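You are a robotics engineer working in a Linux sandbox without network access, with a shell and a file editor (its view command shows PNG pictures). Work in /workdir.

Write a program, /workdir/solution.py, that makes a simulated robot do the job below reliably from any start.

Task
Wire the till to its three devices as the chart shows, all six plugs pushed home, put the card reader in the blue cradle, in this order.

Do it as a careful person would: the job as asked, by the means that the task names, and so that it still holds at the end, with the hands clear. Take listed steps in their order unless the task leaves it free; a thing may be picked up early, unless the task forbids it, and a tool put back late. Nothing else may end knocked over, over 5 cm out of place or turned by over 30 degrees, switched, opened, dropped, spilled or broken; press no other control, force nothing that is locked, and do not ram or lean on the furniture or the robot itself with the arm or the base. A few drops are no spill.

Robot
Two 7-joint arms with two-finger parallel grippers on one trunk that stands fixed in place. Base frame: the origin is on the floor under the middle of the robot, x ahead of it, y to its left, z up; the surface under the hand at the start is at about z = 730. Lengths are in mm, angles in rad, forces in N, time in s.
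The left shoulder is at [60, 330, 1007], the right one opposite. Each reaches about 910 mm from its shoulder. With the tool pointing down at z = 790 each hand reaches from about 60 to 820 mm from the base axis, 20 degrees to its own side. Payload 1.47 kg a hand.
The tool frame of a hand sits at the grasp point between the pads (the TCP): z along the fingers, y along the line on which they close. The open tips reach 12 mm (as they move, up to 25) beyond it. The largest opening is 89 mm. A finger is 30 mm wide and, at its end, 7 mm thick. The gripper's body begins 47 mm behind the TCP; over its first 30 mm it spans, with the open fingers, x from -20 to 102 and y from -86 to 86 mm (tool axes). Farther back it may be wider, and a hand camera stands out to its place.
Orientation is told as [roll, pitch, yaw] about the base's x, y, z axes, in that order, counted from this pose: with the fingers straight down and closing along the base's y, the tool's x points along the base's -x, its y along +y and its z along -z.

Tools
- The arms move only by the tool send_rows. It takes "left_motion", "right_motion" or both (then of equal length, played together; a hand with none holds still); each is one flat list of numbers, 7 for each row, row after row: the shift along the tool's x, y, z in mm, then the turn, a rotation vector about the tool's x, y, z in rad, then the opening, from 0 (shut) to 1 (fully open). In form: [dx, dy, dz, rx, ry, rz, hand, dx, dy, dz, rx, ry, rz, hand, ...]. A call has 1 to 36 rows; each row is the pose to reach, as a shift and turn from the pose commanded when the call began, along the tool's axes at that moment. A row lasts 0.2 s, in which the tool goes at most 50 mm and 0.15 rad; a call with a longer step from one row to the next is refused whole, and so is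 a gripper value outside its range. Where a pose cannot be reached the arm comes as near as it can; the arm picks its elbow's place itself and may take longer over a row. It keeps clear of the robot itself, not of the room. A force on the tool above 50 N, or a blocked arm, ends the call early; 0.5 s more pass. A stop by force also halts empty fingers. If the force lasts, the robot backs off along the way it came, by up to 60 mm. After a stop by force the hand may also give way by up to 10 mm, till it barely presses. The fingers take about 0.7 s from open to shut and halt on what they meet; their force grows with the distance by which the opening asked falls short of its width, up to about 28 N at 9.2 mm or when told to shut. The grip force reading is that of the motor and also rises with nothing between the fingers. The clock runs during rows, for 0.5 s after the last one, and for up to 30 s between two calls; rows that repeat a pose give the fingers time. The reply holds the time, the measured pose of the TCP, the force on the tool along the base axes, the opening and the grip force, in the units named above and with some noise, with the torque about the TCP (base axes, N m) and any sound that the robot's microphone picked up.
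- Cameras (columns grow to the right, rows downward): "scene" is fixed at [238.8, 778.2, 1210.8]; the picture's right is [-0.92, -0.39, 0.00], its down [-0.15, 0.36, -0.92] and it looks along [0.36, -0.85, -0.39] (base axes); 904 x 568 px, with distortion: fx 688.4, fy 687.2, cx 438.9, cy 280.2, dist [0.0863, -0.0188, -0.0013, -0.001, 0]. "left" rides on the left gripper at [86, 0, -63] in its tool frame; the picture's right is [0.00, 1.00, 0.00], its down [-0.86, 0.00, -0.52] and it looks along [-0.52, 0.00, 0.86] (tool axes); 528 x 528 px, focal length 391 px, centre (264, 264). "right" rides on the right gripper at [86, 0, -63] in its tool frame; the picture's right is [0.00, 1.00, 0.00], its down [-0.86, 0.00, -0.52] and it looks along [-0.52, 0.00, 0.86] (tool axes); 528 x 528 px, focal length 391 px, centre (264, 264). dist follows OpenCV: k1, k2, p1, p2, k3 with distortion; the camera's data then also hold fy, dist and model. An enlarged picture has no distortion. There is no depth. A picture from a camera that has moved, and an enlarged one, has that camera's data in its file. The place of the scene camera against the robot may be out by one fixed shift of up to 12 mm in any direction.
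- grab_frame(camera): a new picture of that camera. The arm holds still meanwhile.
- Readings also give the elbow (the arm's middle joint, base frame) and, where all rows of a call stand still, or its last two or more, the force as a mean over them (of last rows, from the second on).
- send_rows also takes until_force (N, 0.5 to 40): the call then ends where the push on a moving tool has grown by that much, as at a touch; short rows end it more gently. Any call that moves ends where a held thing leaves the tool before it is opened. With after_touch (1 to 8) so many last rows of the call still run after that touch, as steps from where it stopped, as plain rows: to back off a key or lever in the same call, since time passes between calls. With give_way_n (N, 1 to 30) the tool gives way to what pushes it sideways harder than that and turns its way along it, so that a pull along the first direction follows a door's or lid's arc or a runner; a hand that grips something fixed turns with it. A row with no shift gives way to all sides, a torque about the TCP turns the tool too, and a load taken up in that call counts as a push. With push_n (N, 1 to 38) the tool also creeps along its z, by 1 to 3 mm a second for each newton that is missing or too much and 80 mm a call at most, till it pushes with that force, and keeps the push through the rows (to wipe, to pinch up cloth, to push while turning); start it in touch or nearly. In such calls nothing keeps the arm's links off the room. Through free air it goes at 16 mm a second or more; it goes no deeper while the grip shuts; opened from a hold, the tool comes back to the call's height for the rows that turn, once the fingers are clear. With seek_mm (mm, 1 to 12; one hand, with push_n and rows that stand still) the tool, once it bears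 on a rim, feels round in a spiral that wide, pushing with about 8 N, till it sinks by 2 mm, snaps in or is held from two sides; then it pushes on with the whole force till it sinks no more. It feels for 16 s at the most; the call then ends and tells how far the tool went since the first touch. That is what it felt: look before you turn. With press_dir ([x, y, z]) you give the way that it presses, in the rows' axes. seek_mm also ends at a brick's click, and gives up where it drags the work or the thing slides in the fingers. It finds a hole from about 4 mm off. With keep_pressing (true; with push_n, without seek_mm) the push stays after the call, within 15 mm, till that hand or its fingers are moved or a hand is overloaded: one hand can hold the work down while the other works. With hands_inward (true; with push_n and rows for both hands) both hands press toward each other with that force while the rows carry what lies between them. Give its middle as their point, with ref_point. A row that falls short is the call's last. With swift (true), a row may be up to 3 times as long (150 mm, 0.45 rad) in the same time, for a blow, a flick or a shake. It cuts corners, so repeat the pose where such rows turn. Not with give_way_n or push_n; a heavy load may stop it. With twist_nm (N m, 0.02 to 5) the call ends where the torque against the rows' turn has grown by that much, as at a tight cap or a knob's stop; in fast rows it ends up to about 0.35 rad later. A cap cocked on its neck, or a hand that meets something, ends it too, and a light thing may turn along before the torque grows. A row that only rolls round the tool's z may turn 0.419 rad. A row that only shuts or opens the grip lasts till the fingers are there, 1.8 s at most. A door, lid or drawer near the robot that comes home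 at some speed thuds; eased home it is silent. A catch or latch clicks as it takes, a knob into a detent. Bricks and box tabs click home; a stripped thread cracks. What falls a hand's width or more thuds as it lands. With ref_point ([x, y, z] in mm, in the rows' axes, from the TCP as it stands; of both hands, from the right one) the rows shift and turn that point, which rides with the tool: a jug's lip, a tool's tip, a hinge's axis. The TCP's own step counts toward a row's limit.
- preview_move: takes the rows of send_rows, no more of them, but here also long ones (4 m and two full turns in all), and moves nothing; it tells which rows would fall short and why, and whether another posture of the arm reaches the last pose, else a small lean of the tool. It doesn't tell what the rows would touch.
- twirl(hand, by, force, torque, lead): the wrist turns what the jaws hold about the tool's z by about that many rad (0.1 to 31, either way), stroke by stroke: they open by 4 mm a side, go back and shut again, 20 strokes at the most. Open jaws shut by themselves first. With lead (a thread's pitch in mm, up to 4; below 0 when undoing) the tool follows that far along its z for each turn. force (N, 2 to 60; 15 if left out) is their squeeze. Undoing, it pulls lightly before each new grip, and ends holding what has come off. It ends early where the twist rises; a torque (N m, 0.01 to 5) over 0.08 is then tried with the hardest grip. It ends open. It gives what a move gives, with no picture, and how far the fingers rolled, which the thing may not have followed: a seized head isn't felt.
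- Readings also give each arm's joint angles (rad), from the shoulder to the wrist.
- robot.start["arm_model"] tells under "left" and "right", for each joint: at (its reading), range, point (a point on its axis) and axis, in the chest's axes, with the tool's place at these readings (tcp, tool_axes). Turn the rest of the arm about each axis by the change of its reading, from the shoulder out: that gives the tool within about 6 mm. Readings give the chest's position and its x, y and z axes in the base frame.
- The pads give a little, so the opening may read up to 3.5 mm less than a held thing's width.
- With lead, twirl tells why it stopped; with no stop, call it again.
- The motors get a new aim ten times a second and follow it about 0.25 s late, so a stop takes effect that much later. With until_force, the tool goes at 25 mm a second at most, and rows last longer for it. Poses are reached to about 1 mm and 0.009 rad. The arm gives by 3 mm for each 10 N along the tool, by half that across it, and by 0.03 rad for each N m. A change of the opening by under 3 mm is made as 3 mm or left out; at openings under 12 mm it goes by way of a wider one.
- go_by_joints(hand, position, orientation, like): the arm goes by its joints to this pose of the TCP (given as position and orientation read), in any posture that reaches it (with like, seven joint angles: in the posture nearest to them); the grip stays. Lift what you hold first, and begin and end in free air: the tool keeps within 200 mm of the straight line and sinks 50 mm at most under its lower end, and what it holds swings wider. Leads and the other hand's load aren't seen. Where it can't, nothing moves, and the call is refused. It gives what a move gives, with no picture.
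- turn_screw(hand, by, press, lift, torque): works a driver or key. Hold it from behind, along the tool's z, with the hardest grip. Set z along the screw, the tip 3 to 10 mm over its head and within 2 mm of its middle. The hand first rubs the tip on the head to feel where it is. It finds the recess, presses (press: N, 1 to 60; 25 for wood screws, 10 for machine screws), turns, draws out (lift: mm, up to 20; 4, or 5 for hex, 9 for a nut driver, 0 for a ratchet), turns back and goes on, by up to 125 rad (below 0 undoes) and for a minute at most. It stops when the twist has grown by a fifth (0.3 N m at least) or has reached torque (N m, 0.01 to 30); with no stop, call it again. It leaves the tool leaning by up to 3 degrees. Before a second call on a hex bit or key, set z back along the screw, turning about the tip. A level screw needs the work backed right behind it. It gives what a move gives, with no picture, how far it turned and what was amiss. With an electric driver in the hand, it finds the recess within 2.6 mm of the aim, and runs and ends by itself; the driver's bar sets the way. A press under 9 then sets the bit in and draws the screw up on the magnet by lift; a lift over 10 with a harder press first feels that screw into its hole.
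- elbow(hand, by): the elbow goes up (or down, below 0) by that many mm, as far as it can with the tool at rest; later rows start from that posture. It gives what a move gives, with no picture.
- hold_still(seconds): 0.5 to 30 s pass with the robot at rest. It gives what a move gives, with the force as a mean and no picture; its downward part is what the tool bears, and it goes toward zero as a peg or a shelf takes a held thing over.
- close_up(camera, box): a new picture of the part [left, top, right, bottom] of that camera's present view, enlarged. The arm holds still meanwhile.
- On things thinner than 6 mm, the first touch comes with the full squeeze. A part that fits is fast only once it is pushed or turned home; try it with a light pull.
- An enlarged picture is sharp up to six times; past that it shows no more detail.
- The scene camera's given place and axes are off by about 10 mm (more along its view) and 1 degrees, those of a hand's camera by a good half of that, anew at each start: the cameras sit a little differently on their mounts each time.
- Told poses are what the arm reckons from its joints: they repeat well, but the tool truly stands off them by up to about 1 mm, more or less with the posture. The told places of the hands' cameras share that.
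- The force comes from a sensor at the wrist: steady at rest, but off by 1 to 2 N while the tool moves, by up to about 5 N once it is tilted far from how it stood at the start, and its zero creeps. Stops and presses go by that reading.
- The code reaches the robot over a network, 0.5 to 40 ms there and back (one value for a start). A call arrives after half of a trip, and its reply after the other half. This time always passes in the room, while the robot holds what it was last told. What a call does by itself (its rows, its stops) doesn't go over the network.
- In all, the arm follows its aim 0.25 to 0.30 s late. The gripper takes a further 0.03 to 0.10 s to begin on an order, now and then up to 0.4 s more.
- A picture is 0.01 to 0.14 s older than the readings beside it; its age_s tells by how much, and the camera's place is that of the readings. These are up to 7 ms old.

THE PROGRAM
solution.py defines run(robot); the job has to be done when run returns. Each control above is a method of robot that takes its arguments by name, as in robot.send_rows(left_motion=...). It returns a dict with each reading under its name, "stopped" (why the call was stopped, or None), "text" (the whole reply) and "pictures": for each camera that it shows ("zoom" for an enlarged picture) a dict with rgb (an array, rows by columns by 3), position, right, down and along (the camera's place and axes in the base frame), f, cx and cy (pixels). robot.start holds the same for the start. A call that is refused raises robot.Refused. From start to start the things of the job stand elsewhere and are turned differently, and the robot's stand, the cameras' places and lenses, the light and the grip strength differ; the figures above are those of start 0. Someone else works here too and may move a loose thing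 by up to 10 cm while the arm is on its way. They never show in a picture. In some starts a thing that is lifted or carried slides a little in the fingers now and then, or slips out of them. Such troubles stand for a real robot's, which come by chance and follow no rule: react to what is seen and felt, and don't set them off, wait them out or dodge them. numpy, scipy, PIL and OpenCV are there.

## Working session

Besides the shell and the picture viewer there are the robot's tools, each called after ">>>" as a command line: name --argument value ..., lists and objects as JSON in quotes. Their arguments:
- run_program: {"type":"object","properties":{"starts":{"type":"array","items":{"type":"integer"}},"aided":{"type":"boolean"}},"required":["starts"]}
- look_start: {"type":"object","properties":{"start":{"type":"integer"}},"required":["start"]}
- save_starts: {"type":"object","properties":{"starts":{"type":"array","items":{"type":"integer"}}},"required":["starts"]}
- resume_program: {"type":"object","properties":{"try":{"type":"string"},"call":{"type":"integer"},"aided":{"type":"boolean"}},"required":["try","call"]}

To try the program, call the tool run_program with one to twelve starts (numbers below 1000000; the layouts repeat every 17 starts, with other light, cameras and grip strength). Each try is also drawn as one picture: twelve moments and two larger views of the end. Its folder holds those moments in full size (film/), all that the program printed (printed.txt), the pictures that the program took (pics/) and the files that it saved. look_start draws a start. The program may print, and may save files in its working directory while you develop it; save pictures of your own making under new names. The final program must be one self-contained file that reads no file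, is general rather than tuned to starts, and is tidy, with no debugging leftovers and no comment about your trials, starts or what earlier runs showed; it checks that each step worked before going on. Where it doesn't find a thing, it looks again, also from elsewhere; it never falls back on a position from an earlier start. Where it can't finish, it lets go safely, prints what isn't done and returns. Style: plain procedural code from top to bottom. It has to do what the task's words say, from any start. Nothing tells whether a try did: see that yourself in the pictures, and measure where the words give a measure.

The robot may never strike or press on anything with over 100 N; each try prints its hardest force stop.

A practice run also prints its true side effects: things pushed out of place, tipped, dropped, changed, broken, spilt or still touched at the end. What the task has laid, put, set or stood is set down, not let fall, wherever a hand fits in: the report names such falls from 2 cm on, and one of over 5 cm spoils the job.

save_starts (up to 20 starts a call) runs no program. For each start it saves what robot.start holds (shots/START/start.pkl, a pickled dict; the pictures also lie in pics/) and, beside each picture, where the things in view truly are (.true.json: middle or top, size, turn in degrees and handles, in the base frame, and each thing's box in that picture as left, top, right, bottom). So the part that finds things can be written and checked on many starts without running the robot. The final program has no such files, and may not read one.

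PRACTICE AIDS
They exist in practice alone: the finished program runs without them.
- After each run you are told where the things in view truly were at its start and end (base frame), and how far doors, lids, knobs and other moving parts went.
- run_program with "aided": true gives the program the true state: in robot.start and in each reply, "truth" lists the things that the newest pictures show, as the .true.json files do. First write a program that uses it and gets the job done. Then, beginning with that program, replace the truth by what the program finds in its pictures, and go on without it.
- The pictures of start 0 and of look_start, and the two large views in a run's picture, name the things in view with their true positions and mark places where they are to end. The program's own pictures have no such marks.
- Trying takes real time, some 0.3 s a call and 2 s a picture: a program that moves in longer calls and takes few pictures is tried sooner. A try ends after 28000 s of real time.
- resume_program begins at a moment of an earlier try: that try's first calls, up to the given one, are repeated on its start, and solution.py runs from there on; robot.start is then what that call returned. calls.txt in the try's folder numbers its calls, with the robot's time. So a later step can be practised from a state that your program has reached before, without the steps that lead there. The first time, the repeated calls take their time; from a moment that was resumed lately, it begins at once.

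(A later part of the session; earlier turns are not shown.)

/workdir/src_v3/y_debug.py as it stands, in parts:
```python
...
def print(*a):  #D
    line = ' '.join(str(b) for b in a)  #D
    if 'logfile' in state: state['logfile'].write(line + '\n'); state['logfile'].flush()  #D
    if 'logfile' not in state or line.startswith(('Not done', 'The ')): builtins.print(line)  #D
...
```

```bash
cd /workdir && cat src/g_b_order.py src/g_c_plugs.py src/g_d_reader.py
```

```text
# ---------------------------------------------------------------- the order of the work
# Moves are thought through on a sketch of the counter in complex numbers, from the origin. An end of
# a lead is (middle, direction); a layout has the end for each of SOCKETS; `under` holds the pairs
# (lower, upper) of leads that cross. Costs are in about the effort of moving a plug once more.

def sketched(pose):
    return complex(*np.round(pose[0] - state["origin"])[:2]), complex(*np.round(pose[1][:2, 0], 2))


def seat(index):
    return complex(-PLUG_LENGTH / 2, SOCKET_ROW[SOCKETS[index]]), 1 + 0j


def on_axis(end, *lengths):
    return end[0] + end[1] * np.array(lengths)


def gap(points, others):
    return np.abs(np.subtract.outer(points, others)).min()


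def sketch_course(lead, ends):
    """Points along a lead from tip to tip: as it was seen, or else a curve of its length."""
    if (lead, ends) not in state["courses"]:
        share, bulge = np.linspace(0, 1, 60), np.arange(0.0, 330, 6)[:, None]
        (first, first_way), (last, last_way) = ((on_axis(end, -25)[0], end[1]) for end in ends)
        curves = ((1 - share) ** 3 * first + 3 * (1 - share) ** 2 * share * (first - bulge * first_way)
                  + 3 * (1 - share) * share ** 2 * (last - bulge * last_way) + share ** 3 * last)
        lengths = np.abs(np.diff(curves)).sum(axis=1)
        state["courses"][lead, ends] = curves[np.abs(lengths - LEADS[SOCKETS[2 * lead][0]]["cable"]).argmin()]
    return np.r_[on_axis(ends[0], 24, 12, 0, -9, -17), state["courses"][lead, ends], on_axis(ends[1], -17, -9, 0, 12, 24)]


def bars(end, index):
    """Whether a loose plug takes the room that the hand needs before a socket."""
    points = on_axis(end, -25, 0, 25) - seat(index)[0]
    return np.any((np.abs(points.imag) < 42) & (points.real > -85))


@functools.cache
def own_trouble(index, before, after):
    """What a move of one end of a lead costs for that lead itself."""
    lead, goal, mate = index // 2, after[index % 2], after[1 - index % 2]
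    mate_seated = mate == seat(index ^ 1)
    stretch = abs(on_axis(goal, -25)[0] - on_axis(mate, -25)[0]) / LEADS[SOCKETS[index][0]]["cable"]
    span = (after[0][0] - after[1][0]).imag
    overhang = FREE_STRETCH[0, 0] - sketch_course(lead, after).real.min()
    return (np.interp(stretch, [0.78, 0.92, 1.0, 1.5], [0, 0.7, 2.0, 6.0]) * (1 + 5 * mate_seated) + np.interp(span, [-40, 60, 130], [3.0, 1.0, 0])
            + max(overhang, 0) / 150 + 4 * (goal == seat(index) and not mate_seated and bars(mate, index)))


@functools.cache
def mutual_trouble(index, before, after, other, their_ends, beneath):
    """What may go wrong with another lead when one end moves, and whether the two cross afterwards."""
    start, goal = before[index % 2], after[index % 2]
    old, new, theirs = sketch_course(index // 2, before), sketch_course(index // 2, after), sketch_course(other, their_ends)
    loose = [end for number, end in enumerate(their_ends) if end != seat(2 * other + number)]
    corners = [on_axis(start, -20)[0]] + [complex(min(end[0].real, -75) - 20, end[0].imag) for end in (start, goal)] + [on_axis(goal, -20)[0]]
    way = np.interp(np.linspace(0, 3, 100), [0, 0.5, 2.5, 3], corners)
    passes_over = gap(way, theirs) < 8
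    cost = np.interp(gap(on_axis(start, -15, 0), theirs), [22, 45], [1.3, 0]) + np.interp(gap(on_axis(goal, -15, 0), theirs), [18, 30], [1.0, 0])
    swept = np.r_[old, new[::-1], way[::-1]] if index % 2 == 0 else np.r_[old, way, new[::-1]]
    for end in loose:
        if abs(np.angle((swept - end[0]) * np.roll(swept - end[0], 1).conj()).sum()) > 3 or gap(end[0], new) < 12:
            passes_over |= gap(end[0], way) < 60
            cost += np.interp(gap(end[0], way), [40, 90], [0.3, 2.0])
        cost += 4 * (bars(end, index) if goal == seat(index) else gap(on_axis(end, -25, 0, 25), on_axis(goal, -25, 0, 25)) < 40)
    if beneath:
        must_part = SOCKETS[index][0] == "blue" or SOCKETS[2 * other][0] == "blue"
        buried = np.interp(gap(on_axis(start, 12, -10, -30), theirs), [15, 50], [1, 0])
        cost += buried * (8 - 2 * len(loose)) + passes_over * (10 if must_part else 5 - len(loose))
    return cost, gap(new, theirs) < 6


def after_move(layout, under, index, goal):
    """The trouble that a move brings, and the layout and crossings that it leaves."""
    lead, moved = index // 2, layout[:index] + (goal,) + layout[index + 1:]
    before, after = layout[2 * lead:2 * lead + 2], moved[2 * lead:2 * lead + 2]
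    total = own_trouble(index, before, after)
    for other in {0, 1, 2} - {lead}:
        cost, crossing = mutual_trouble(index, before, after, other, layout[2 * other:2 * other + 2], (lead, other) in under)
        total += cost
        if not crossing:
            under = under - {(lead, other), (other, lead)}
        elif (lead, other) not in under:
            under = under | {(other, lead)}
    return total, moved, under


@functools.cache
def outlook(layout, under):
    """The least trouble with which the loose plugs of a layout go straight to their sockets."""
    moves = [after_move(layout, under, index, seat(index)) for index in range(len(SOCKETS)) if layout[index] != seat(index)]
    return min((cost + outlook(moved, crossings) for cost, moved, crossings in moves), default=0.0)


def sketch_scene(scene):
    """The layout and the crossings as they were seen; a plug that was not seen counts as seated."""
    layout = tuple(seat(index) if socket in state["seated"] or socket not in scene["ends"] else sketched(scene["ends"][socket])
                   for index, socket in enumerate(SOCKETS))
    state["courses"], under = {}, set()
    for remembered in (own_trouble, mutual_trouble, outlook):
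        remembered.cache_clear()
    for lead, colour in enumerate(LEADS):
        if colour in scene["courses"]:
            state["courses"][lead, layout[2 * lead:2 * lead + 2]] = (scene["courses"][colour][::6] - state["origin"]) @ [1, 1j, 0]
    for (lead, colour), (other, their_colour) in itertools.permutations(enumerate(LEADS), 2):
        if scene["covering"].get((colour, their_colour), 0) > max(scene["covering"].get((their_colour, colour), 0), 1.2):
            under.add((lead, other))
    return layout, frozenset(under)


# ---------------------------------------------------------------- plans for the plugs

def plug_grips(scene, plug):
    """Low grips where the table beside the plug is bare, high ones to pass over cables."""
    width = LEADS[plug["colour"]]["width"]
    low = 1.2 + (SOCKET_HEIGHT - PLUG_HEIGHT / 2) * (plug["socket"] in state["ajar"])
    styles = [(-7.0, low, 0.17, 0, 0.0), (-7.0, low, 0.33, 0, 0.6), (-7.0, low, 0.17, 1, 1.0), (-15.0, low, 0.17, 0, 1.5),
              (8.0, low, 0.1, 0, 0.6), (0.0, low + 4.5, 0.0, 0, 1.0), (0.0, low + 4.0, 0.12, 0, 1.3)]
    return grips(scene, plug, plug["pose"], width, (width + 18, width + 9), styles)


def cable_grips(scene, plug):
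    """Ways to take the cable a little behind a plug."""
    course = scene["courses"].get(plug["colour"], [])[::-1 if SOCKETS.index(plug["socket"]) % 2 else 1]
    found = []
    for run in range(25, min(len(course) - 12, 190), 10):
        pose = course[run], turned(heading(course[run - 12] - course[run + 12]))
        found += grips(scene, plug, pose, 4.0, (24.0,), [(0.0, 0.3, lean, 0, run / 100 + 2 * lean) for lean in (0.0, 0.12)])
        if len(found) > 8:
            break
    return found


def is_free(scene, plug, pose):
    """Whether a plug can be left at this pose."""
    place = pose[0] - state["origin"]
    inside = FREE_STRETCH[0, 0] + 45 < place[0] < -65 and FREE_STRETCH[0, 1] + 70 < place[1] < FREE_STRETCH[1, 1] - 70
    return inside and distance_to(patch(pose, (-35, 30), (-30, 30), 10.0), obstacles(scene, plug)) > 5


def plan_insert(scene, plug, home):
    firm = [grip for grip in plug["grips"] if grip["style"][0] < 0]
    plan = cheapest(firm, [shifted(home, np.array([-70, 0, 25])), home], fixed_boxes(DEVICE_BOXES + BORDER_BOXES))
    return plan and dict(plan, do=insert_plug, thing=plug)


def plan_shift(scene, plug, spot):
    """Lay a plug down elsewhere: out of the way, turned round or within the other hand's reach."""
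    plan = cheapest(plug["grips"][:6], [spot], obstacles(scene, plug))
    return plan and dict(plan, do=shift_plug, thing=plug, spot=spot)


def plan_pull(scene, plug, spot):
    """Draw a plug that the fingers cannot get at into the open, by its cable."""
    plans, draw = [], spot[0] - plug["pose"][0]
    for grip in plug["cable grips"]:
        pose = compose(grip["tool"], grip["hold"])
        if pose[0][0] + draw[0] > state["origin"][0] + FREE_STRETCH[0, 0] + 10:
            plans.append(cheapest([grip], [shifted(pose, draw / 2), shifted(pose, draw)], obstacles(scene, plug)))
    plan = min(filter(None, plans), key=lambda plan: plan["cost"], default=None)
    return plan and dict(plan, do=pull_plug, thing=plug, spot=spot)


def plug_moves(scene, plug):
    """What can be done with a plug next: (effort, the planner for it, where the plug ends up)."""
    pose, home = plug["pose"], seated_pose(plug["socket"])
    direct = plan_insert(scene, plug, home)
    effort = (1.0 if direct else -0.6) + 0.6 * state["shifts"].count(plug["socket"])
    moves = []
    for x, y in itertools.product((-100.0, -145.0, -190.0), np.arange(-450.0, 500.0, 30.0)) if plug["grips"] else []:
        spot = state["origin"] + [x, y, PLUG_HEIGHT / 2], np.eye(3)
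        distance = np.linalg.norm(spot[0] - pose[0])
        if 35 - 60 * angle_between(pose[1], spot[1]) < distance < 330:
            moves.append((effort + distance / 1000, plan_shift, spot))
    if not plug["grips"] or setbacks(pose[0], None) > 1:
        plug["cable grips"] = cable_grips(scene, plug)
        hemmed_in = pose[0][0] > state["origin"][0] - 25
        ways = [np.pi] if hemmed_in else heading(-pose[1][:, 0]) + np.array([0.0, -0.5, 0.5, -1.0, 1.0])
        moves += [(effort - 0.5 + length / 300, plan_pull, shifted(pose, length * turned(way)[:, 0])) for length in range(50, 190, 15) for way in ways]
    moves = [move for move in moves if is_free(scene, plug, move[2])]
    if direct and distance_to(patch(shifted(home, -14 * Z), (-73, 15), (-30, 30), 8.0), loose_boxes(scene, plug)) > 3:
        moves.append((0.15 * (plug["colour"] == "blue"), plan_insert, home))
    return moves


def plan_plugs(scene):
    """The move that costs least, counting the trouble that it leaves for the moves after it."""
    layout, under = sketch_scene(scene)
    options, best = [], None
    for plug in scene["plugs"]:
        index = SOCKETS.index(plug["socket"])
        for effort, planner, pose in plug_moves(scene, plug):
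            trouble, moved, crossings = after_move(layout, under, index, seat(index) if planner is plan_insert else sketched(pose))
            options.append((effort + 1.15 * trouble + outlook(moved, crossings), planner, plug, pose))
    for cost, planner, plug, pose in sorted(options, key=lambda option: option[0]):
        if best and cost > best["cost"]:
            break
        plan = planner(scene, plug, pose)
        if plan and (best is None or cost + 0.4 * plan["cost"] < best["cost"]):
            best = dict(plan, cost=cost + 0.4 * plan["cost"])
            print('  plan', planner.__name__, plug['socket'], (pose[0] - state['origin']).round(), plan['grip']['hand'], np.round(plan['grip']['style'], 2), round(cost, 2), round(plan['cost'], 2), 'now', round(outlook(layout, under), 2), set(under))  #D
    return best


# ---------------------------------------------------------------- plans for the reader

def reader_grips(scene):
    reader = scene["reader"]
    height = reader["pose"][0][2] - state["table"] - READER_SIZE[2] / 2 + 11.5
    styles = [(along * (1 - 2 * flip), height, lean, flip, abs(along) / 50 + lean)
              for flip in (0, 1) for lean in (0.0, 0.17, 0.33, 0.48) for along in (0.0, -22.0, 22.0)]
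    return grips(scene, reader, reader["pose"], READER_SIZE[1], (80.0, 68.0), styles)


def in_the_way(scene, pose):
    """How much the reader at this pose lies on cables, or where the last plug and its cable have to go."""
    socket = state["sockets"][SOCKETS[-1]]
    needed = patch((socket - 14 * Z, np.eye(3)), (-150, 0), (-35, 300), 10.0)
    return (on_map(scene["cables"], patch(pose, (-66, 66), (-35, 35))).sum() / 20
            + 3 * (len(state["seated"]) < len(SOCKETS) and distance_to(needed, [(pose, READER_SIZE / 2)]) < 3))


def reader_spots(scene):
    """Free places for the reader, away from the cables and the sockets; the best first."""
    reader, spots = scene["reader"], []
    boxes = obstacles(scene, reader)
    for x, y, yaw in itertools.product(np.arange(-225.0, 0, 15.0), np.arange(-500.0, -150, 15.0), np.radians(np.arange(0, 180, 30))):
        pose = state["origin"] + [x, y, READER_SIZE[2] / 2], turned(yaw)
        outline = patch(shifted(pose, -6 * Z), (-68, 68), (-38, 38), 12.0)
        if outline[:, 0].min() > state["origin"][0] + FREE_STRETCH[0, 0] - 5 and distance_to(outline, boxes) > 3:
            spots.append((in_the_way(scene, pose) + (y + 500) / 150 + np.linalg.norm(pose[0] - reader["pose"][0]) / 400, pose))
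    return sorted(spots, key=lambda spot: spot[0])


def plan_reader_aside(scene, lengthwise=False):
    """Lay the reader on a free place; `lengthwise` has it end up in line with the cradle."""
    best = None
    reader, ways = scene["reader"], reader_grips(scene)[:6]
    spots = [spot for spot in reader_spots(scene) if not lengthwise or abs(spot[1][1][0, 0]) > 0.8]
    for cost, spot in spots[:40]:
        if best and cost > best["cost"]:
            break
        for grip, flip in itertools.product(ways, (0, 1)):
            goal = spot[0], spot[1] @ turned(flip * np.pi)
            turn = angle_between(goal[1], reader["pose"][1])
            total = cost + 0.2 * turn + carry_cost(grip, [goal], obstacles(scene, reader)) if turn < 2.2 else np.inf
            if total < (best["cost"] if best else np.inf):
                best = {"do": shift_reader, "thing": reader, "grip": grip, "spot": goal, "cost": total}
    return best


def pocket_pose(grip):
    """Where the reader lies in the cradle, the way round that this grip brings it."""
    return state["sockets"]["red", "cradle"] + POCKET + READER_SIZE[2] / 2 * Z, turned(grip["style"][3] * np.pi)


def plan_cradle(scene):
    boxes = fixed_boxes(DEVICE_BOXES + BORDER_BOXES)
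    options = [(carry_cost(grip, [shifted(pocket_pose(grip), np.array(shift)) for shift in ([-165, 0, 26], [0, 0, 26], [0, 0, 0])], boxes), grip)
               for grip in reader_grips(scene)]
    cost, grip = min(options + [(np.inf, None)], key=lambda option: option[0])
    return {"do": cradle_reader, "thing": scene["reader"], "grip": grip, "cost": cost} if np.isfinite(cost) else None


def plan_wiring(scene):
    """The next step toward having every plug in its socket."""
    for socket, pose in state["ajar"].items():
        plug = {"colour": socket[0], "socket": socket, "pose": pose}
        plan = plan_insert(scene, dict(plug, grips=plug_grips(scene, plug)), seated_pose(socket))
        if plan:
            return plan
    for plug in scene["plugs"]:
        plug["grips"] = plug_grips(scene, plug)
    reader = scene["reader"]
    if reader and state["shifts"].count(None) < 3:
        hampered = any(not plug["grips"] and distance_to(plug["pose"][0], [reader["box"]]) < 45 for plug in scene["plugs"])
        plan = plan_reader_aside(scene) if hampered or in_the_way(scene, reader["pose"]) > 0.3 else None
        if plan:
            return plan
    return plan_plugs(scene)
```

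```bash
cd /workdir && cat pstat.py && cat sumlog.py && ls runs | tail -12 && grep -n -E "try|press|in hand|socket slid" runs/010_start9/log.txt | sed -n 1,140p | cut -c1-130
```

```text
import sys,re,glob,numpy as np
num=lambda s:np.array([float(x) for x in s.split()])
for d in sorted(glob.glob(f'runs/{sys.argv[1]}_start*'),key=lambda d:int(d.split('start')[1])):
    P=[];name='';slid=ih=None
    def flush():
        global P
        if not P: return
        pos=np.array([p[0] for p in P]);F=np.array([p[1] for p in P]);sn=[p[2] for p in P]
        k=sn.index(True) if True in sn else len(P); end=pos[-1]
        d9=pos[np.argmax(-F[:,0]>9),0]-end[0]
        print(d.split('start')[1],name,'SNAP' if True in sn else 'no  ','n',len(P),'peak %.0f'%(-F[:k,0]).max(),'lastF %.0f'%-F[-1,0],'end',end,'9N at %.1f'%d9,'slid',slid,'ih',ih); P=[]
    for l in open(d+'/log.txt'):
        if l.startswith('  press'):
            b=re.findall(r'\[(.*?)\]',l); P.append((num(b[0]),num(b[1]),'SNAP' in l))
        elif not l.startswith('   '):
            flush()
            if l.startswith('  try'): name=re.sub(r"[(),']",'',l[6:].strip())
            if 'slid' in l: slid=num(re.findall(r'\[(.*?)\]',l)[0])[2]
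            if l.startswith('  in hand'): ih=(ih+' ' if ih and len(ih.split())<2 else '')+l.split()[-1]
import sys,re,glob
for d in sorted(glob.glob(f'runs/{sys.argv[1]}_start*'),key=lambda d:int(d.split('start')[1])):
    out=[];cur=''
    for l in open(d+'/log.txt'):
        if l.startswith('DO'):
            m=re.match(r"DO (\w+) (\w*) ?(?:\('(\w+)', '(\w+)'\))? ?(left|right) \[ ?(.*?)\]",l); st=[float(x) for x in m[6].split()]
            cur=m[1].split('_')[0][:4]+(':'+m[3][0].upper()+m[4][0] if m[3] else ':rd')+m[5][0].upper()+('^' if st[1]>4 and m[3] else '')+('' if (st[0]==-7 and st[2]==.17 and not st[3]) or not m[3] else '*')
        elif l.startswith('  try') and not l.rstrip().endswith(' 0 0'): cur+='+'
        elif 'heard' in l and 'snap' not in l: cur+='<'+re.search(r"heard: ([^']*)",l)[1]+'>'
        elif l.startswith('RESULT'): out.append(cur+('' if 'True' in l else '!FAIL')); cur=''
        elif l.startswith('SCENE') and l.split()[1]!='3': out.append('S'+l.split()[1])
        elif l.startswith(('refused','Not done','The robot')): out.append(l[:30])
    print(d.split('start')[1],' '.join(out))
008_start9
009_start14
009_start15
009_start16
010_start0
010_start1
010_start12
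010_start2
010_start3
010_start5
010_start7
010_start9
129:  in hand [ 0.33  0.13 -1.3 ] [ 0.001  0.034 -0.008] 0.35
130:  in hand [ 2.72  0.18 -2.9 ] [ 0.001  0.009 -0.004] 0.4
135:  socket slid [-7.12  0.08  3.21]
140:  try ('red', 'cradle') 0 0
143:  press [-11.7   0.3  -0.6] [ 0.1 -0.1 -0.1]  [0.    0.007 0.002]
145:  press [-10.1   0.2   0.8] [-0.1 -0.1 -0.2]  [0.    0.007 0.002]
147:  press [-10.3   0.4   0.5] [-0.2 -0.1 -0.1]  [0.    0.007 0.002]
149:  press [-9.   0.2  0.5] [-0.1  0.   0. ]  [0.    0.007 0.002]
151:  press [-7.4  0.2  0.4] [ 0.   0.  -0.1]  [0.    0.007 0.002]
153:  press [-6.8 -0.1 -0.9] [-0.4 -0.8 -1.4]  [0.001 0.011 0.   ]
155:  press [-6.8 -0.  -0.8] [-1.8 -1.4 -1.5]  [0.001 0.011 0.   ]
157:  press [-6.1 -0.1 -0.4] [-2.8 -1.3 -1.7]  [0.    0.012 0.   ]
159:  press [-5.1 -0.3 -0.5] [-4.8  0.3  0.2]  [0.002 0.012 0.002]
161:  press [-5.  -0.2 -0.5] [-4.5 -0.5 -0.8]  [0.002 0.014 0.001]
163:  press [-4.3 -0.5 -0.4] [-6.1  0.8  1. ]  [0.002 0.012 0.002]
165:  press [-4.  -0.5 -0.4] [-7.8  0.9  1.7]  [0.002 0.014 0.002]
167:  press [-3.1 -0.3 -0.6] [-8.5  0.6  1.1]  [0.002 0.016 0.001]
169:  press [-2.7 -0.2 -0.6] [-9.6  1.   1.3]  [0.004 0.017 0.003]
171:  press [-2.6 -0.2 -0.6] [-10.5   1.4   1.7]  [0.004 0.017 0.003]
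173:  press [-2.1 -0.4 -0.4] [-13.1   2.3   2.6]  [0.004 0.019 0.003]
175:  press [-2.  -0.4 -0.4] [-13.8   2.5   2.7]  [0.006 0.021 0.003]
177:  press [-1.7 -0.4 -0.4] [-14.5   2.3   3. ]  [0.003 0.02  0.001]
179:  press [ 2.2 -0.3 -0.4] [-9.5  0.2  0.9] SNAP [-0.001  0.016  0.   ]
181:  press [ 2.2 -0.2 -0.4] [-11.    1.5   1.5] SNAP [0.    0.016 0.   ]
183:  press [ 2.2 -0.2 -0.4] [-11.9   1.    1.6] SNAP [0.    0.016 0.   ]
185:  press [ 2.3 -0.2 -0.3] [-13.7   1.4   1.4] SNAP [ 0.001  0.021 -0.002]
187:  press [ 2.3 -0.2 -0.2] [-16.6   2.4   2.4] SNAP [ 0.002  0.025 -0.001]
226:  in hand [ 1.02 -0.21 -0.55] [0.002 0.013 0.011] 0.55
227:  in hand [ 2.42 -0.29 -1.49] [ 0.003 -0.005  0.007] 0.5
232:  socket slid [-2.64 -0.01  1.11]
237:  try ('red', 'till') 0 0
240:  press [-12.    0.7  -0.1] [ 0.  -0.3  0.1]  [-0.003 -0.003  0.003]
242:  press [-11.1  -0.1  -0.2] [ 0.  -0.1  0.1]  [-0.003 -0.003  0.003]
244:  press [-9.9 -0.1 -0.4] [ 0.1 -0.2 -0.3]  [-0.003 -0.003  0.003]
246:  press [-8.3 -0.  -0.8] [ 0.3  0.1 -0.1]  [-0.003 -0.003  0.003]
248:  press [-8.   0.4 -0.6] [-0.8 -1.  -0.1]  [-0.003 -0.003  0.003]
250:  press [-7.6  0.2 -0.6] [-0.9  0.7 -0.2]  [-0.001 -0.003  0.004]
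252:  press [-6.8  0.3 -0.5] [-2.7 -0.4  0.6]  [-0.003 -0.001  0.002]
254:  press [-6.5  0.3 -0.5] [-3.3 -0.7  0.8]  [-0.003 -0.001  0.002]
256:  press [-5.4  0.2 -0.7] [-5.5 -1.8  1.2]  [-0.005  0.001  0.001]
258:  press [-5.4  0.2 -0.7] [-4.9 -0.8  0.7]  [-0.003  0.001  0.004]
260:  press [-5.2  0.2 -0.6] [-7.8 -2.   2.1]  [-0.005  0.002  0.002]
262:  press [-3.9  0.3 -0.6] [-8.8 -2.4  2.6]  [-0.005  0.004  0.003]
264:  press [-3.8  0.3 -0.5] [-8.2 -1.   1.3]  [-0.005  0.006  0.005]
266:  press [-3.5  0.3 -0.4] [-9.9 -2.3  2.1]  [-0.007  0.008  0.003]
268:  press [-3.4  0.4 -0.3] [-10.7  -2.    2.2]  [-0.007  0.008  0.003]
270:  press [-3.3  0.5 -0.3] [-11.5  -1.6   2.2]  [-0.005  0.009  0.005]
272:  press [-2.6  0.2 -0.4] [-13.5  -3.4   2.7]  [-0.006  0.011  0.003]
274:  press [-2.3  0.2 -0.4] [-15.   -3.4   3.3]  [-0.006  0.011  0.003]
276:  press [-2.3  0.2 -0.4] [-15.3  -3.4   3.6]  [-0.007  0.013  0.003]
278:  press [ 1.5  0.3 -0.3] [-8.1  0.   0. ] SNAP [-0.003  0.01   0.006]
280:  press [ 1.5  0.4 -0.4] [-10.4  -0.9   1. ] SNAP [-0.005  0.012  0.005]
282:  press [ 1.5  0.3 -0.3] [-11.3  -0.4   1. ] SNAP [-0.005  0.013  0.007]
284:  press [ 1.5  0.4 -0.2] [-15.2  -2.4   2.3] SNAP [-0.005  0.015  0.005]
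324:  in hand [-0.18  0.19 -1.52] [-0.001  0.055 -0.01 ] 0.5
325:  in hand [ 5.28  0.23 -5.4 ] [ 0.    -0.026 -0.004] 0.8
330:  socket slid [-5.89  0.08  2.64]
335:  try ('yellow', 'till') 0 0
338:  press [-14.5  -0.    0.4] [-0.3  0.   0.1]  [ 0.003 -0.007  0.003]
340:  press [-14.6  -0.    0.3] [-0.3  0.2  0. ]  [ 0.003 -0.007  0.003]
342:  press [-13.2  -0.    0.1] [-0.3  0.   0.2]  [ 0.003 -0.007  0.003]
344:  press [-11.6   0.2   0.2] [-0.3  0.1  0.1]  [ 0.003 -0.007  0.003]
346:  press [-11.4   0.2   0.1] [-0.1  0.3  0. ]  [ 0.003 -0.005  0.003]
348:  press [-9.8 -0.   0.1] [-0.3  0.2  0. ]  [ 0.003 -0.007  0.003]
350:  press [-8.1  0.1  1. ] [-0.2 -0.1  0. ]  [ 0.002 -0.007  0.003]
352:  press [-8.3  0.1  0.9] [-0.2  0.   0.1]  [ 0.003 -0.007  0.003]
354:  press [-7.  -0.   0.8] [-0.1  0.   0.1]  [ 0.003 -0.007  0.003]
356:  press [-5.7 -0.1  0.7] [0.  0.1 0.1]  [ 0.003 -0.007  0.003]
358:  press [-4.5 -0.   1. ] [0.2 0.  0.1]  [ 0.003 -0.007  0.003]
360:  press [-4.5 -0.6  0.5] [-2.4  0.   0.7]  [ 0.003 -0.005  0.003]
362:  press [-4.6 -0.6  0.5] [-4.4  0.2  1. ]  [ 0.003 -0.002  0.001]
364:  press [-4.5 -0.5  0.6] [-5.6 -0.3  1.3]  [ 0.003 -0.     0.001]
366:  press [-4.6 -0.6  0.6] [-8.6  0.5  2.5]  [0.005 0.002 0.001]
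368:  press [-4.6 -0.6  0.6] [-9.9  1.4  2.3]  [0.005 0.005 0.001]
370:  press [-4.6 -0.6  0.6] [-10.9   0.9   2.5]  [0.005 0.007 0.001]
372:  press [-4.5 -0.6  0.6] [-14.1   1.7   4. ]  [0.007 0.008 0.001]
374:  press [-4.6 -0.6  0.5] [-16.4   2.    4.5]  [ 0.007  0.012 -0.001]
376:  press [-4.6 -0.7  0.5] [-16.6   2.1   4.9]  [ 0.007  0.012 -0.001]
378:  press [-4.6 -0.6  0.4] [-16.9   1.4   3.9]  [ 0.007  0.014 -0.001]
380:  press [-4.7 -0.7  0.5] [-19.8   2.    5.3]  [ 0.009  0.018 -0.   ]
382:  press [-4.6 -0.7  0.6] [-20.4   1.2   4.1]  [ 0.007  0.019 -0.002]
384:  press [-4.7 -0.7  0.6] [-22.3   2.4   5. ]  [ 0.009  0.021 -0.   ]
386:  press [-4.6 -0.6  0.7] [-24.8   2.9   5. ]  [ 0.01   0.026 -0.   ]
388:  press [-4.5 -0.6  0.7] [-26.    2.6   5.3]  [ 0.008  0.026 -0.002]
390:  press [-4.  -0.6  0.2] [-27.2   2.8   5.5]  [ 0.01   0.028 -0.002]
392:  press [-3.9 -0.6  0.1] [-27.5   2.7   5.1]  [ 0.01   0.03  -0.002]
394:  press [-4.  -0.6  0.1] [-27.6   1.7   4.1]  [ 0.011  0.033 -0.003]
396:  press [-3.4 -0.6 -0.3] [-28.7   2.2   3.9]  [ 0.011  0.035 -0.003]
398:  press [-3.1 -0.6 -0.4] [-29.    2.1   3.1]  [ 0.01   0.037 -0.004]
400:  press [-2.6 -0.8 -0.9] [-29.2   1.5   2.5]  [ 0.01   0.038 -0.004]
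402:  press [-2.5 -0.8 -0.9] [-29.7   1.6   1.8]  [ 0.011  0.04  -0.003]
404:  press [-1.  -0.5 -1. ] [-29.2   1.4   1.2]  [ 0.011  0.04  -0.003]
406:  press [ 0.7 -0.6 -1.6] [-29.4   1.4   1.3]  [ 0.011  0.04  -0.003]
410:  in hand [-5.81  0.09  0.82] [ 0.    -0.056 -0.006] 0.95
411:  in hand [-4.58  0.13 -0.22] [ 0.002 -0.088 -0.002] 0.95
416:  socket slid [-3.97  0.02  1.92]
421:  try ('yellow', 'till') 0 0
424:  press [-14.9   1.    0.1] [ 0.1 -0.2 -0.1]  [0.007 0.    0.004]
426:  press [-14.6   0.4   0. ] [ 0.  -0.1  0. ]  [0.009 0.    0.004]
428:  press [-13.    0.5  -0.2] [ 0.  -0.1 -0.1]  [0.009 0.    0.004]
430:  press [-11.2   0.3  -0.1] [ 0.1 -0.1  0. ]  [0.009 0.    0.004]
432:  press [-11.5   0.3  -0.4] [ 0.  -0.1  0. ]  [0.009 0.    0.004]
434:  press [-10.1   0.7  -0.4] [ 0.1 -0.2  0.1]  [0.009 0.    0.004]
436:  press [-8.8  0.7 -0.3] [-0.1 -0.1  0. ]  [0.009 0.    0.004]
438:  press [-7.7  0.4 -0.6] [ 0.4 -0.3  0.1]  [0.009 0.    0.004]
440:  press [-6.4  0.5 -0.6] [ 0.2 -0.2  0. ]  [0.009 0.    0.004]
442:  press [-6.5  0.5 -0.5] [ 0.1 -0.1  0. ]  [0.009 0.    0.004]
444:  press [-5.3  0.2 -0.9] [ 0.  -0.2 -0.1]  [0.009 0.    0.004]
446:  press [-4.4  0.3 -1.1] [-1.3 -0.3 -0.6]  [0.009 0.002 0.004]
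448:  press [-4.1  0.2 -1.3] [-3.  -0.1 -1.1]  [0.008 0.003 0.004]
450:  press [-4.1  0.4 -1.6] [-3.6 -0.4 -1.2]  [0.008 0.005 0.002]
452:  press [-3.2  0.6 -3.6] [-2.6 -0.8 -3.8]  [0.009 0.009 0.002]
454:  press [-2.9  0.5 -3.6] [-3.7 -0.6 -3.6]  [0.009 0.009 0.002]
456:  press [-1.5 -0.  -3.6] [-3.6 -0.5 -3. ]  [0.009 0.007 0.003]
458:  press [-0.8 -0.  -3.6] [-5.6 -0.6 -2. ]  [0.009 0.009 0.002]
460:  press [-0.5 -0.  -3.6] [-6.4 -0.4 -1.8]  [0.009 0.01  0.002]
462:  press [ 1.6  0.2 -3.7] [-4.  -0.2 -2.1]  [0.009 0.009 0.003]
464:  press [ 1.8  0.1 -3.7] [-5.   0.2 -1.5]  [0.009 0.009 0.003]
466:  press [ 2.4  0.2 -3.7] [-7.4  0.6 -0.2]  [0.011 0.01  0.003]
468:  press [ 2.4  0.2 -3.7] [-8.6  1.   0.2]  [0.01  0.012 0.004]
470:  press [ 2.8 -0.  -3.5] [-11.1   1.5   1.1]  [0.01  0.014 0.004]
472:  press [ 3.2 -0.1 -3.5] [-13.    1.3   1.9]  [0.01  0.015 0.004]
474:  press [ 3.3 -0.1 -3.5] [-13.5   1.5   1.9]  [0.01  0.015 0.004]
476:  press [ 3.5 -0.1 -3.8] [-16.2   2.4   2.9]  [0.01  0.017 0.002]
478:  press [ 3.5 -0.1 -3.7] [-16.8   1.7   1.9]  [0.01  0.021 0.002]
480:  press [ 3.6 -0.1 -3.7] [-18.5   2.8   2.7]  [0.012 0.022 0.002]
482:  press [ 3.8 -0.1 -3.7] [-19.3   2.3   3. ]  [0.01  0.022 0.002]
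484:  press [ 3.9 -0.1 -3.4] [-22.3   3.    4.4]  [0.012 0.026 0.   ]
486:  press [ 4.  -0.1 -3.4] [-22.    3.    4.1]  [0.012 0.026 0.   ]
488:  press [ 4.1 -0.1 -3.4] [-22.7   2.4   3.1]  [0.01  0.028 0.   ]
490:  press [ 6.7 -0.1 -3.8] [-19.8   2.4   1.6] SNAP [ 0.012  0.026 -0.003]
531:  in hand [ 0.13 -0.07 -1.  ] [0.003 0.022 0.003] 0.65
532:  in hand [ 3.84 -0.1  -3.59] [ 0.003 -0.04   0.001] 0.8
537:  socket slid [-3.74  0.03  1.59]
542:  try ('yellow', 'scanner') 0 0
545:  press [-14.5   0.    0.1] [0.1 0.1 0.3]  [ 0.001 -0.002  0.   ]
547:  press [-13.5  -0.1  -0.1] [ 0.3 -0.1  0.2]  [ 0.003 -0.002 -0.001]
549:  press [-12.5   0.1  -0. ] [0.2 0.  0.1]  [ 0.003 -0.002 -0.001]
551:  press [-12.6   0.1  -0. ] [0.1 0.  0. ]  [ 0.003 -0.002 -0.001]
553:  press [-11.3  -0.2  -0.3] [0.  0.1 0.2]  [ 0.003 -0.002 -0.001]
```

```bash
cd /workdir && cat t5.py && cat tlib.py && python t5.py 2>&1 | tail -60 | cut -c1-200
```

```text
from tlib import *
import re
num=lambda s:np.array([float(x) for x in s.split()])
H={};I={};PR={}
for d in sorted(glob.glob('runs/010_start*')):
    L=open(d+'/log.txt').read().split('\n'); P=[]
    for i,l in enumerate(L):
        if l.startswith('  truth') and 'plug' in l and not l.endswith(' 0'): H.setdefault(l.split()[1],[]).append(num(re.findall(r'\[(.*?)\]',l)[0]))
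        if l.startswith('  in hand') and L[i-1].startswith('  in hand'):
            t=[x for x in L[i:i+5] if x.startswith('  truth')]
            if t: I.setdefault(t[0].split()[1],[]).append(np.r_[num(re.findall(r'\[(.*?)\]',l)[0]),num(re.findall(r'\[(.*?)\]',l)[1])[1:],np.radians(90-float(t[0].split()[-2]))])
        if l.startswith('  try'): c=l.split("'")[1]
        if l.startswith('  press'): b=re.findall(r'\[(.*?)\]',l); P.append((num(b[0])[0],-num(b[1])[0]))
        elif P and not l.startswith('   '):
            P=np.array(P); k=np.argmax(P[:,1]>11.5); j=np.argmax(P[:,1]>2); PR.setdefault(c,[]).append((round(P[k,0]-P[j,0],1),round(P[j,0]-P[-1,0],1))); P=[]
np.set_printoptions(precision=3,suppress=True)
for c in H: print(c,'hover',np.median(H[c],0),np.std(H[c],0),'\n  inhand',np.median(I[c],0),np.std(I[c],0),'\n  ',' '.join('%g/%g'%p for p in PR[c]))
D=first(0); m=state['robot'].start['arm_model']['left']; print(np.array(m['range']).T)
for y in (-60,-100,-130,-150,-165,-180):
    j,s=solve_arm('left',(np.array([627,y,776.]),tool_axes(0,.165)),-2.4); print(y,j,s,np.linalg.norm(arm_chain('left',j)[1][5]-arm_chain('left',j)[1][1]))
print(np.array(m['point']))
import pickle,glob,time,sys
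for f in sorted(glob.glob('/workdir/src/[a-y]_*.py')): exec(open(f).read())
def load(d): return pickle.load(open(d+'/log.pkl','rb'))
def setup(L,pre='far'):
    state['camera_fix']={}
    for l in L: l['v']=as_view(l['hand'],l['pic'])
    for h in SIDE: state['camera_fix'][h]=calibrate_camera([l['v'] for l in L if l['name']==pre+h])
def truth(L,name): return [t for t in L[-1]['r']['truth'] if t['name']==name]
def rect(v,o,a,b,na,nb,s,grid=10,gam=.7):
    A,B=np.meshgrid(np.arange(-na,na,s),np.arange(-nb,nb,s))
    im=sample(v['rgb'],pixels(v,np.array(o,float)+A[...,None]*np.array(a)+B[...,None]*np.array(b))); im=(255*(im/255)**gam).astype('u1')
    if grid:
        for g in np.arange(-(na//grid)*grid,na,grid):
            u=int(round((g+na)/s)); im[::6,u]=(0,255,0); cv2.putText(im,'%g'%g,(u,10),0,.35,(255,0,255))
        for g in np.arange(-(nb//grid)*grid,nb,grid):
            u=int(round((g+nb)/s)); im[u,::6]=(0,255,0); cv2.putText(im,'%g'%g,(0,u),0,.35,(255,0,255))
    return im
def save(ims,n,name='v/a.png'):
    ims=list(ims)
    while len(ims)%n: ims.append(ims[0]*0)
    cv2.imwrite(name,np.vstack([np.hstack(ims[i:i+n]) for i in range(0,len(ims),n)]).astype('u1')[:,:,::-1])
import json
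def pic(path):
    d=json.load(open(path[:-4]+'.json')); d['rgb']=cv2.imread(path)[:,:,::-1].copy(); return d
def runviews(d,hand): return [as_view(hand,pic(f)) for f in sorted(glob.glob(f'/workdir/runs/{d}/pics/*_{hand}.png'))[1:5]]
def restore(d,n,kind):
    D=pickle.load(open(glob.glob(f'/workdir/runs/{d}/d{n:02d}_{kind}.pkl')[0],'rb')); state.clear(); state.update(D['state']); state['reply']=D['reply']
    for v in D['views']: v['rgb']=v['rgb'].astype('f4'); v['grey']=v['rgb'].mean(2)
    class R: start=pickle.load(open('/workdir/shots/0/start.pkl','rb'))
    state['robot']=R
    return D
def first(s):
    d=sorted(glob.glob(f'/workdir/runs/00[789]_start{s}'))[0].split('/')[-1]
    D=restore(d,1,'scene'); state.update(ajar={},snapped=set(),shifts=[])
    if s==6: state['camera_fix']['right']=np.array([5.5,4.2,14,-1.3,-5.2,-9])
    return D
yellow hover [ 3.15  0.65 -3.3 ] [1.131 1.316 0.817] 
  inhand [ 1.925  0.135 -1.935 -0.023 -0.002  0.   ] [2.185 0.332 1.3   0.034 0.007 0.023] 
   6.3/-10.6 5.2/-9.8 5.8/-10.3 4.8/-10 5.3/-9.8 4.3/-6 1.2/-5 0/-1.4 7.4/-12.1 6.5/-10.8 6.5/-11.1 4.9/-9.7 4.3/-9.8 5.6/-10.3 6.1/-11 5.7/-10.5 6.9/-11 0/-5.2 7.3/-10.8 4.9/-12
red hover [ 2.5   0.05 -2.1 ] [0.936 1.359 0.612] 
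  inhand [ 1.19   0.16  -1.27  -0.005 -0.003  0.   ] [0.927 0.344 0.639 0.012 0.008 0.   ] 
   3.3/-8 3.8/-8.3 4.3/-8.7 3.4/-8.2 3.8/-8.7 4.2/-8.6 4.1/-8.6 3.8/-8.4 4.1/-8.2 3.1/-7.9 5.4/-9.8 3.4/-7.8 3.8/-8.5 3.4/-8 4/-8.4 4.2/-8.3
blue hover [ 1.7  0.9 -1.4] [0.591 0.749 0.853] 
  inhand [ 1.66   0.03  -1.295 -0.005 -0.001  0.   ] [1.32  0.278 1.116 0.01  0.008 0.009] 
   2.9/-7.5 3.4/-8.2 5.4/-9.3 2.7/-7.4 3.2/-8 3.2/-8 3.5/-8.3 3.6/-8.5 3.3/-7.9 4.1/-8.7 3.2/-8 3.7/-8.4 4.1/-8.3 -3.1/0 2.9/-7.5 3.6/-8 3.4/-8.1
[[-3.054 -2.025 -3.054 -0.052 -3.054 -1.658 -3.054]
 [ 3.054  2.059  3.054  3.159  3.054  3.107  3.054]]
-60 [ 0.633  0.881 -0.008  1.331 -0.126  0.799 -2.432] 0.005612960267349747 580.2320826571593
-100 [ 0.682  0.984 -0.01   1.145 -0.122  0.888 -2.394] 0.006721272755379351 604.7098472000894
-130 [ 0.715  1.086 -0.009  0.957 -0.12   0.977 -2.369] 0.00634704138151956 624.0007302507249
-150 [ 0.736  1.182 -0.009  0.78  -0.117  1.059 -2.357] 0.006284390621384464 637.2623051790233
-165 [ 0.751  1.314 -0.004  0.536 -0.117  1.173 -2.352] 0.0032567434368001896 647.4051215185177
-180 [ 0.773  1.197 -0.026  0.754 -0.099  1.068 -2.334] inf 638.8297543896477
[[ 60.  330.    0. ]
 [ 60.  330.    0. ]
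 [  0.7 378.7 282.8]
 [ 46.8 357.6 296.1]
 [361.9 205.2 267. ]
 [361.9 205.2 267. ]
 [429.8 171.1 170. ]]
```

```bash
cd /workdir && cat > t6.py <<'EOF'
import re,glob,numpy as np,sys
np.set_printoptions(precision=2,suppress=True,linewidth=200)
num=lambda s:np.array([float(x) for x in s.split()])
rows=[]
for d in sorted(glob.glob('runs/010_start*')):
    ih=[];P=[];slid=None;first=True
    for l in open(d+'/log.txt'):
        if l.startswith('  in hand'):
            if len(ih)==2: ih=[]
            b=re.findall(r'\[(.*?)\]',l); ih.append((num(b[0]),num(b[1]),float(l.split()[-1]))); slid=np.zeros(3)
        if 'slid' in l and 'socket' in l: slid=num(re.findall(r'\[(.*?)\]',l)[0])
        if l.startswith('  try'): c=l.split("'")[1]
        if l.startswith('  press'): b=re.findall(r'\[(.*?)\]',l); P.append((num(b[0]),num(b[1]),'SNAP' in l))
        elif P and not l.startswith('   '):
            if P[-1][2] and len(ih)==2: rows.append((d.split('start')[1],c,ih,slid,P[-1][0],P[-1][1]))
            P=[]
s=np.array([np.cos(.55),0,-np.sin(.55)])
res={}
for st,c,ih,slid,end,F in rows:
    used=ih[1] if ih[1][2]>ih[0][2]+.12 else ih[0]
    tip=np.array([0,0,-22.])  # pitch moves the tip
    for name,off,p in (('tight',ih[0][0],ih[0][1][1]),('loose',ih[1][0],ih[1][1][1]),('slid',ih[1][0]-s*(ih[1][0]@s),ih[1][1][1]),('tslid',ih[0][0]-s*(ih[0][0]@s),ih[0][1][1]),('none',ih[1][0]*[0,1,0],0)):
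        for share in (.0,.5,.7,1.):
            res.setdefault((name,share),{}).setdefault(c,[]).append(end+off-used[0]-(share/.7-1)*slid)
for k,v in res.items(): print(k,*[f"{c[0]} {np.median(v[c],0)[[0,2]]} {np.std(v[c],0)[[0,2]]}" for c in sorted(v)])
EOF
python t6.py
```

```text
('tight', 0.0) b [0.57 0.24] [0.66 0.49] r [-1.63  1.44] [1.47 0.76] y [-0.9   0.63] [1.15 0.78]
('tight', 0.5) b [ 1.4  -0.13] [0.57 0.21] r [0.29 0.62] [0.76 0.38] y [0.53 0.04] [1.39 0.9 ]
('tight', 0.7) b [ 1.55 -0.25] [0.9  0.28] r [0.95 0.2 ] [0.73 0.31] y [ 1.1 -0.2] [1.53 0.95]
('tight', 1.0) b [ 1.96 -0.49] [1.44 0.5 ] r [ 1.84 -0.34] [1.04 0.38] y [ 1.95 -0.5 ] [1.76 1.05]
('loose', 0.0) b [ 1.9  -0.73] [0.9  0.64] r [-0.82  0.51] [1.28 0.69] y [ 0.38 -0.28] [1.53 1.06]
('loose', 0.5) b [ 2.44 -0.91] [1.57 0.89] r [ 0.94 -0.23] [0.89 0.53] y [ 1.97 -0.87] [1.81 1.17]
('loose', 0.7) b [ 2.79 -1.07] [1.91 1.03] r [ 1.65 -0.59] [1.02 0.56] y [ 2.6 -1.1] [1.95 1.22]
('loose', 1.0) b [ 3.04 -1.24] [2.44 1.26] r [ 2.56 -1.03] [1.42 0.71] y [ 3.45 -1.55] [2.18 1.31]
('slid', 0.0) b [0.12 0.38] [0.87 0.55] r [-2.36  1.38] [1.56 0.81] y [-1.29  0.75] [2.09 1.46]
('slid', 0.5) b [ 0.94 -0.03] [0.52 0.29] r [-0.09  0.61] [0.77 0.4 ] y [0.05 0.15] [2.4 1.6]
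('slid', 0.7) b [ 1.29 -0.16] [0.78 0.33] r [0.61 0.22] [0.66 0.29] y [ 0.54 -0.11] [2.54 1.67]
('slid', 1.0) b [ 1.72 -0.34] [1.29 0.51] r [ 1.6  -0.28] [0.9  0.32] y [ 1.49 -0.5 ] [2.77 1.77]
('tslid', 0.0) b [0.16 0.47] [0.83 0.61] r [-2.34  1.46] [1.56 0.82] y [-1.39  0.76] [2.1  1.45]
('tslid', 0.5) b [0.99 0.12] [0.53 0.29] r [-0.06  0.72] [0.76 0.42] y [0.19 0.17] [2.41 1.59]
('tslid', 0.7) b [ 1.34 -0.09] [0.8 0.3] r [0.64 0.28] [0.65 0.3 ] y [ 0.6  -0.07] [2.55 1.65]
('tslid', 1.0) b [ 1.76 -0.25] [1.32 0.46] r [ 1.63 -0.2 ] [0.9  0.32] y [ 1.55 -0.43] [2.77 1.75]
('none', 0.0) b [0.22 0.55] [0.83 0.74] r [-2.23  1.73] [1.55 0.88] y [-0.98  1.31] [2.33 1.1 ]
('none', 0.5) b [1.09 0.25] [0.69 0.34] r [0.15 0.91] [0.81 0.43] y [0.39 0.68] [2.65 1.22]
('none', 0.7) b [1.43 0.15] [0.95 0.25] r [0.84 0.59] [0.74 0.28] y [1.01 0.46] [2.79 1.27]
('none', 1.0) b [ 1.83 -0.08] [1.46 0.31] r [1.9  0.03] [1.  0.2] y [1.82 0.1 ] [3.02 1.37]
```

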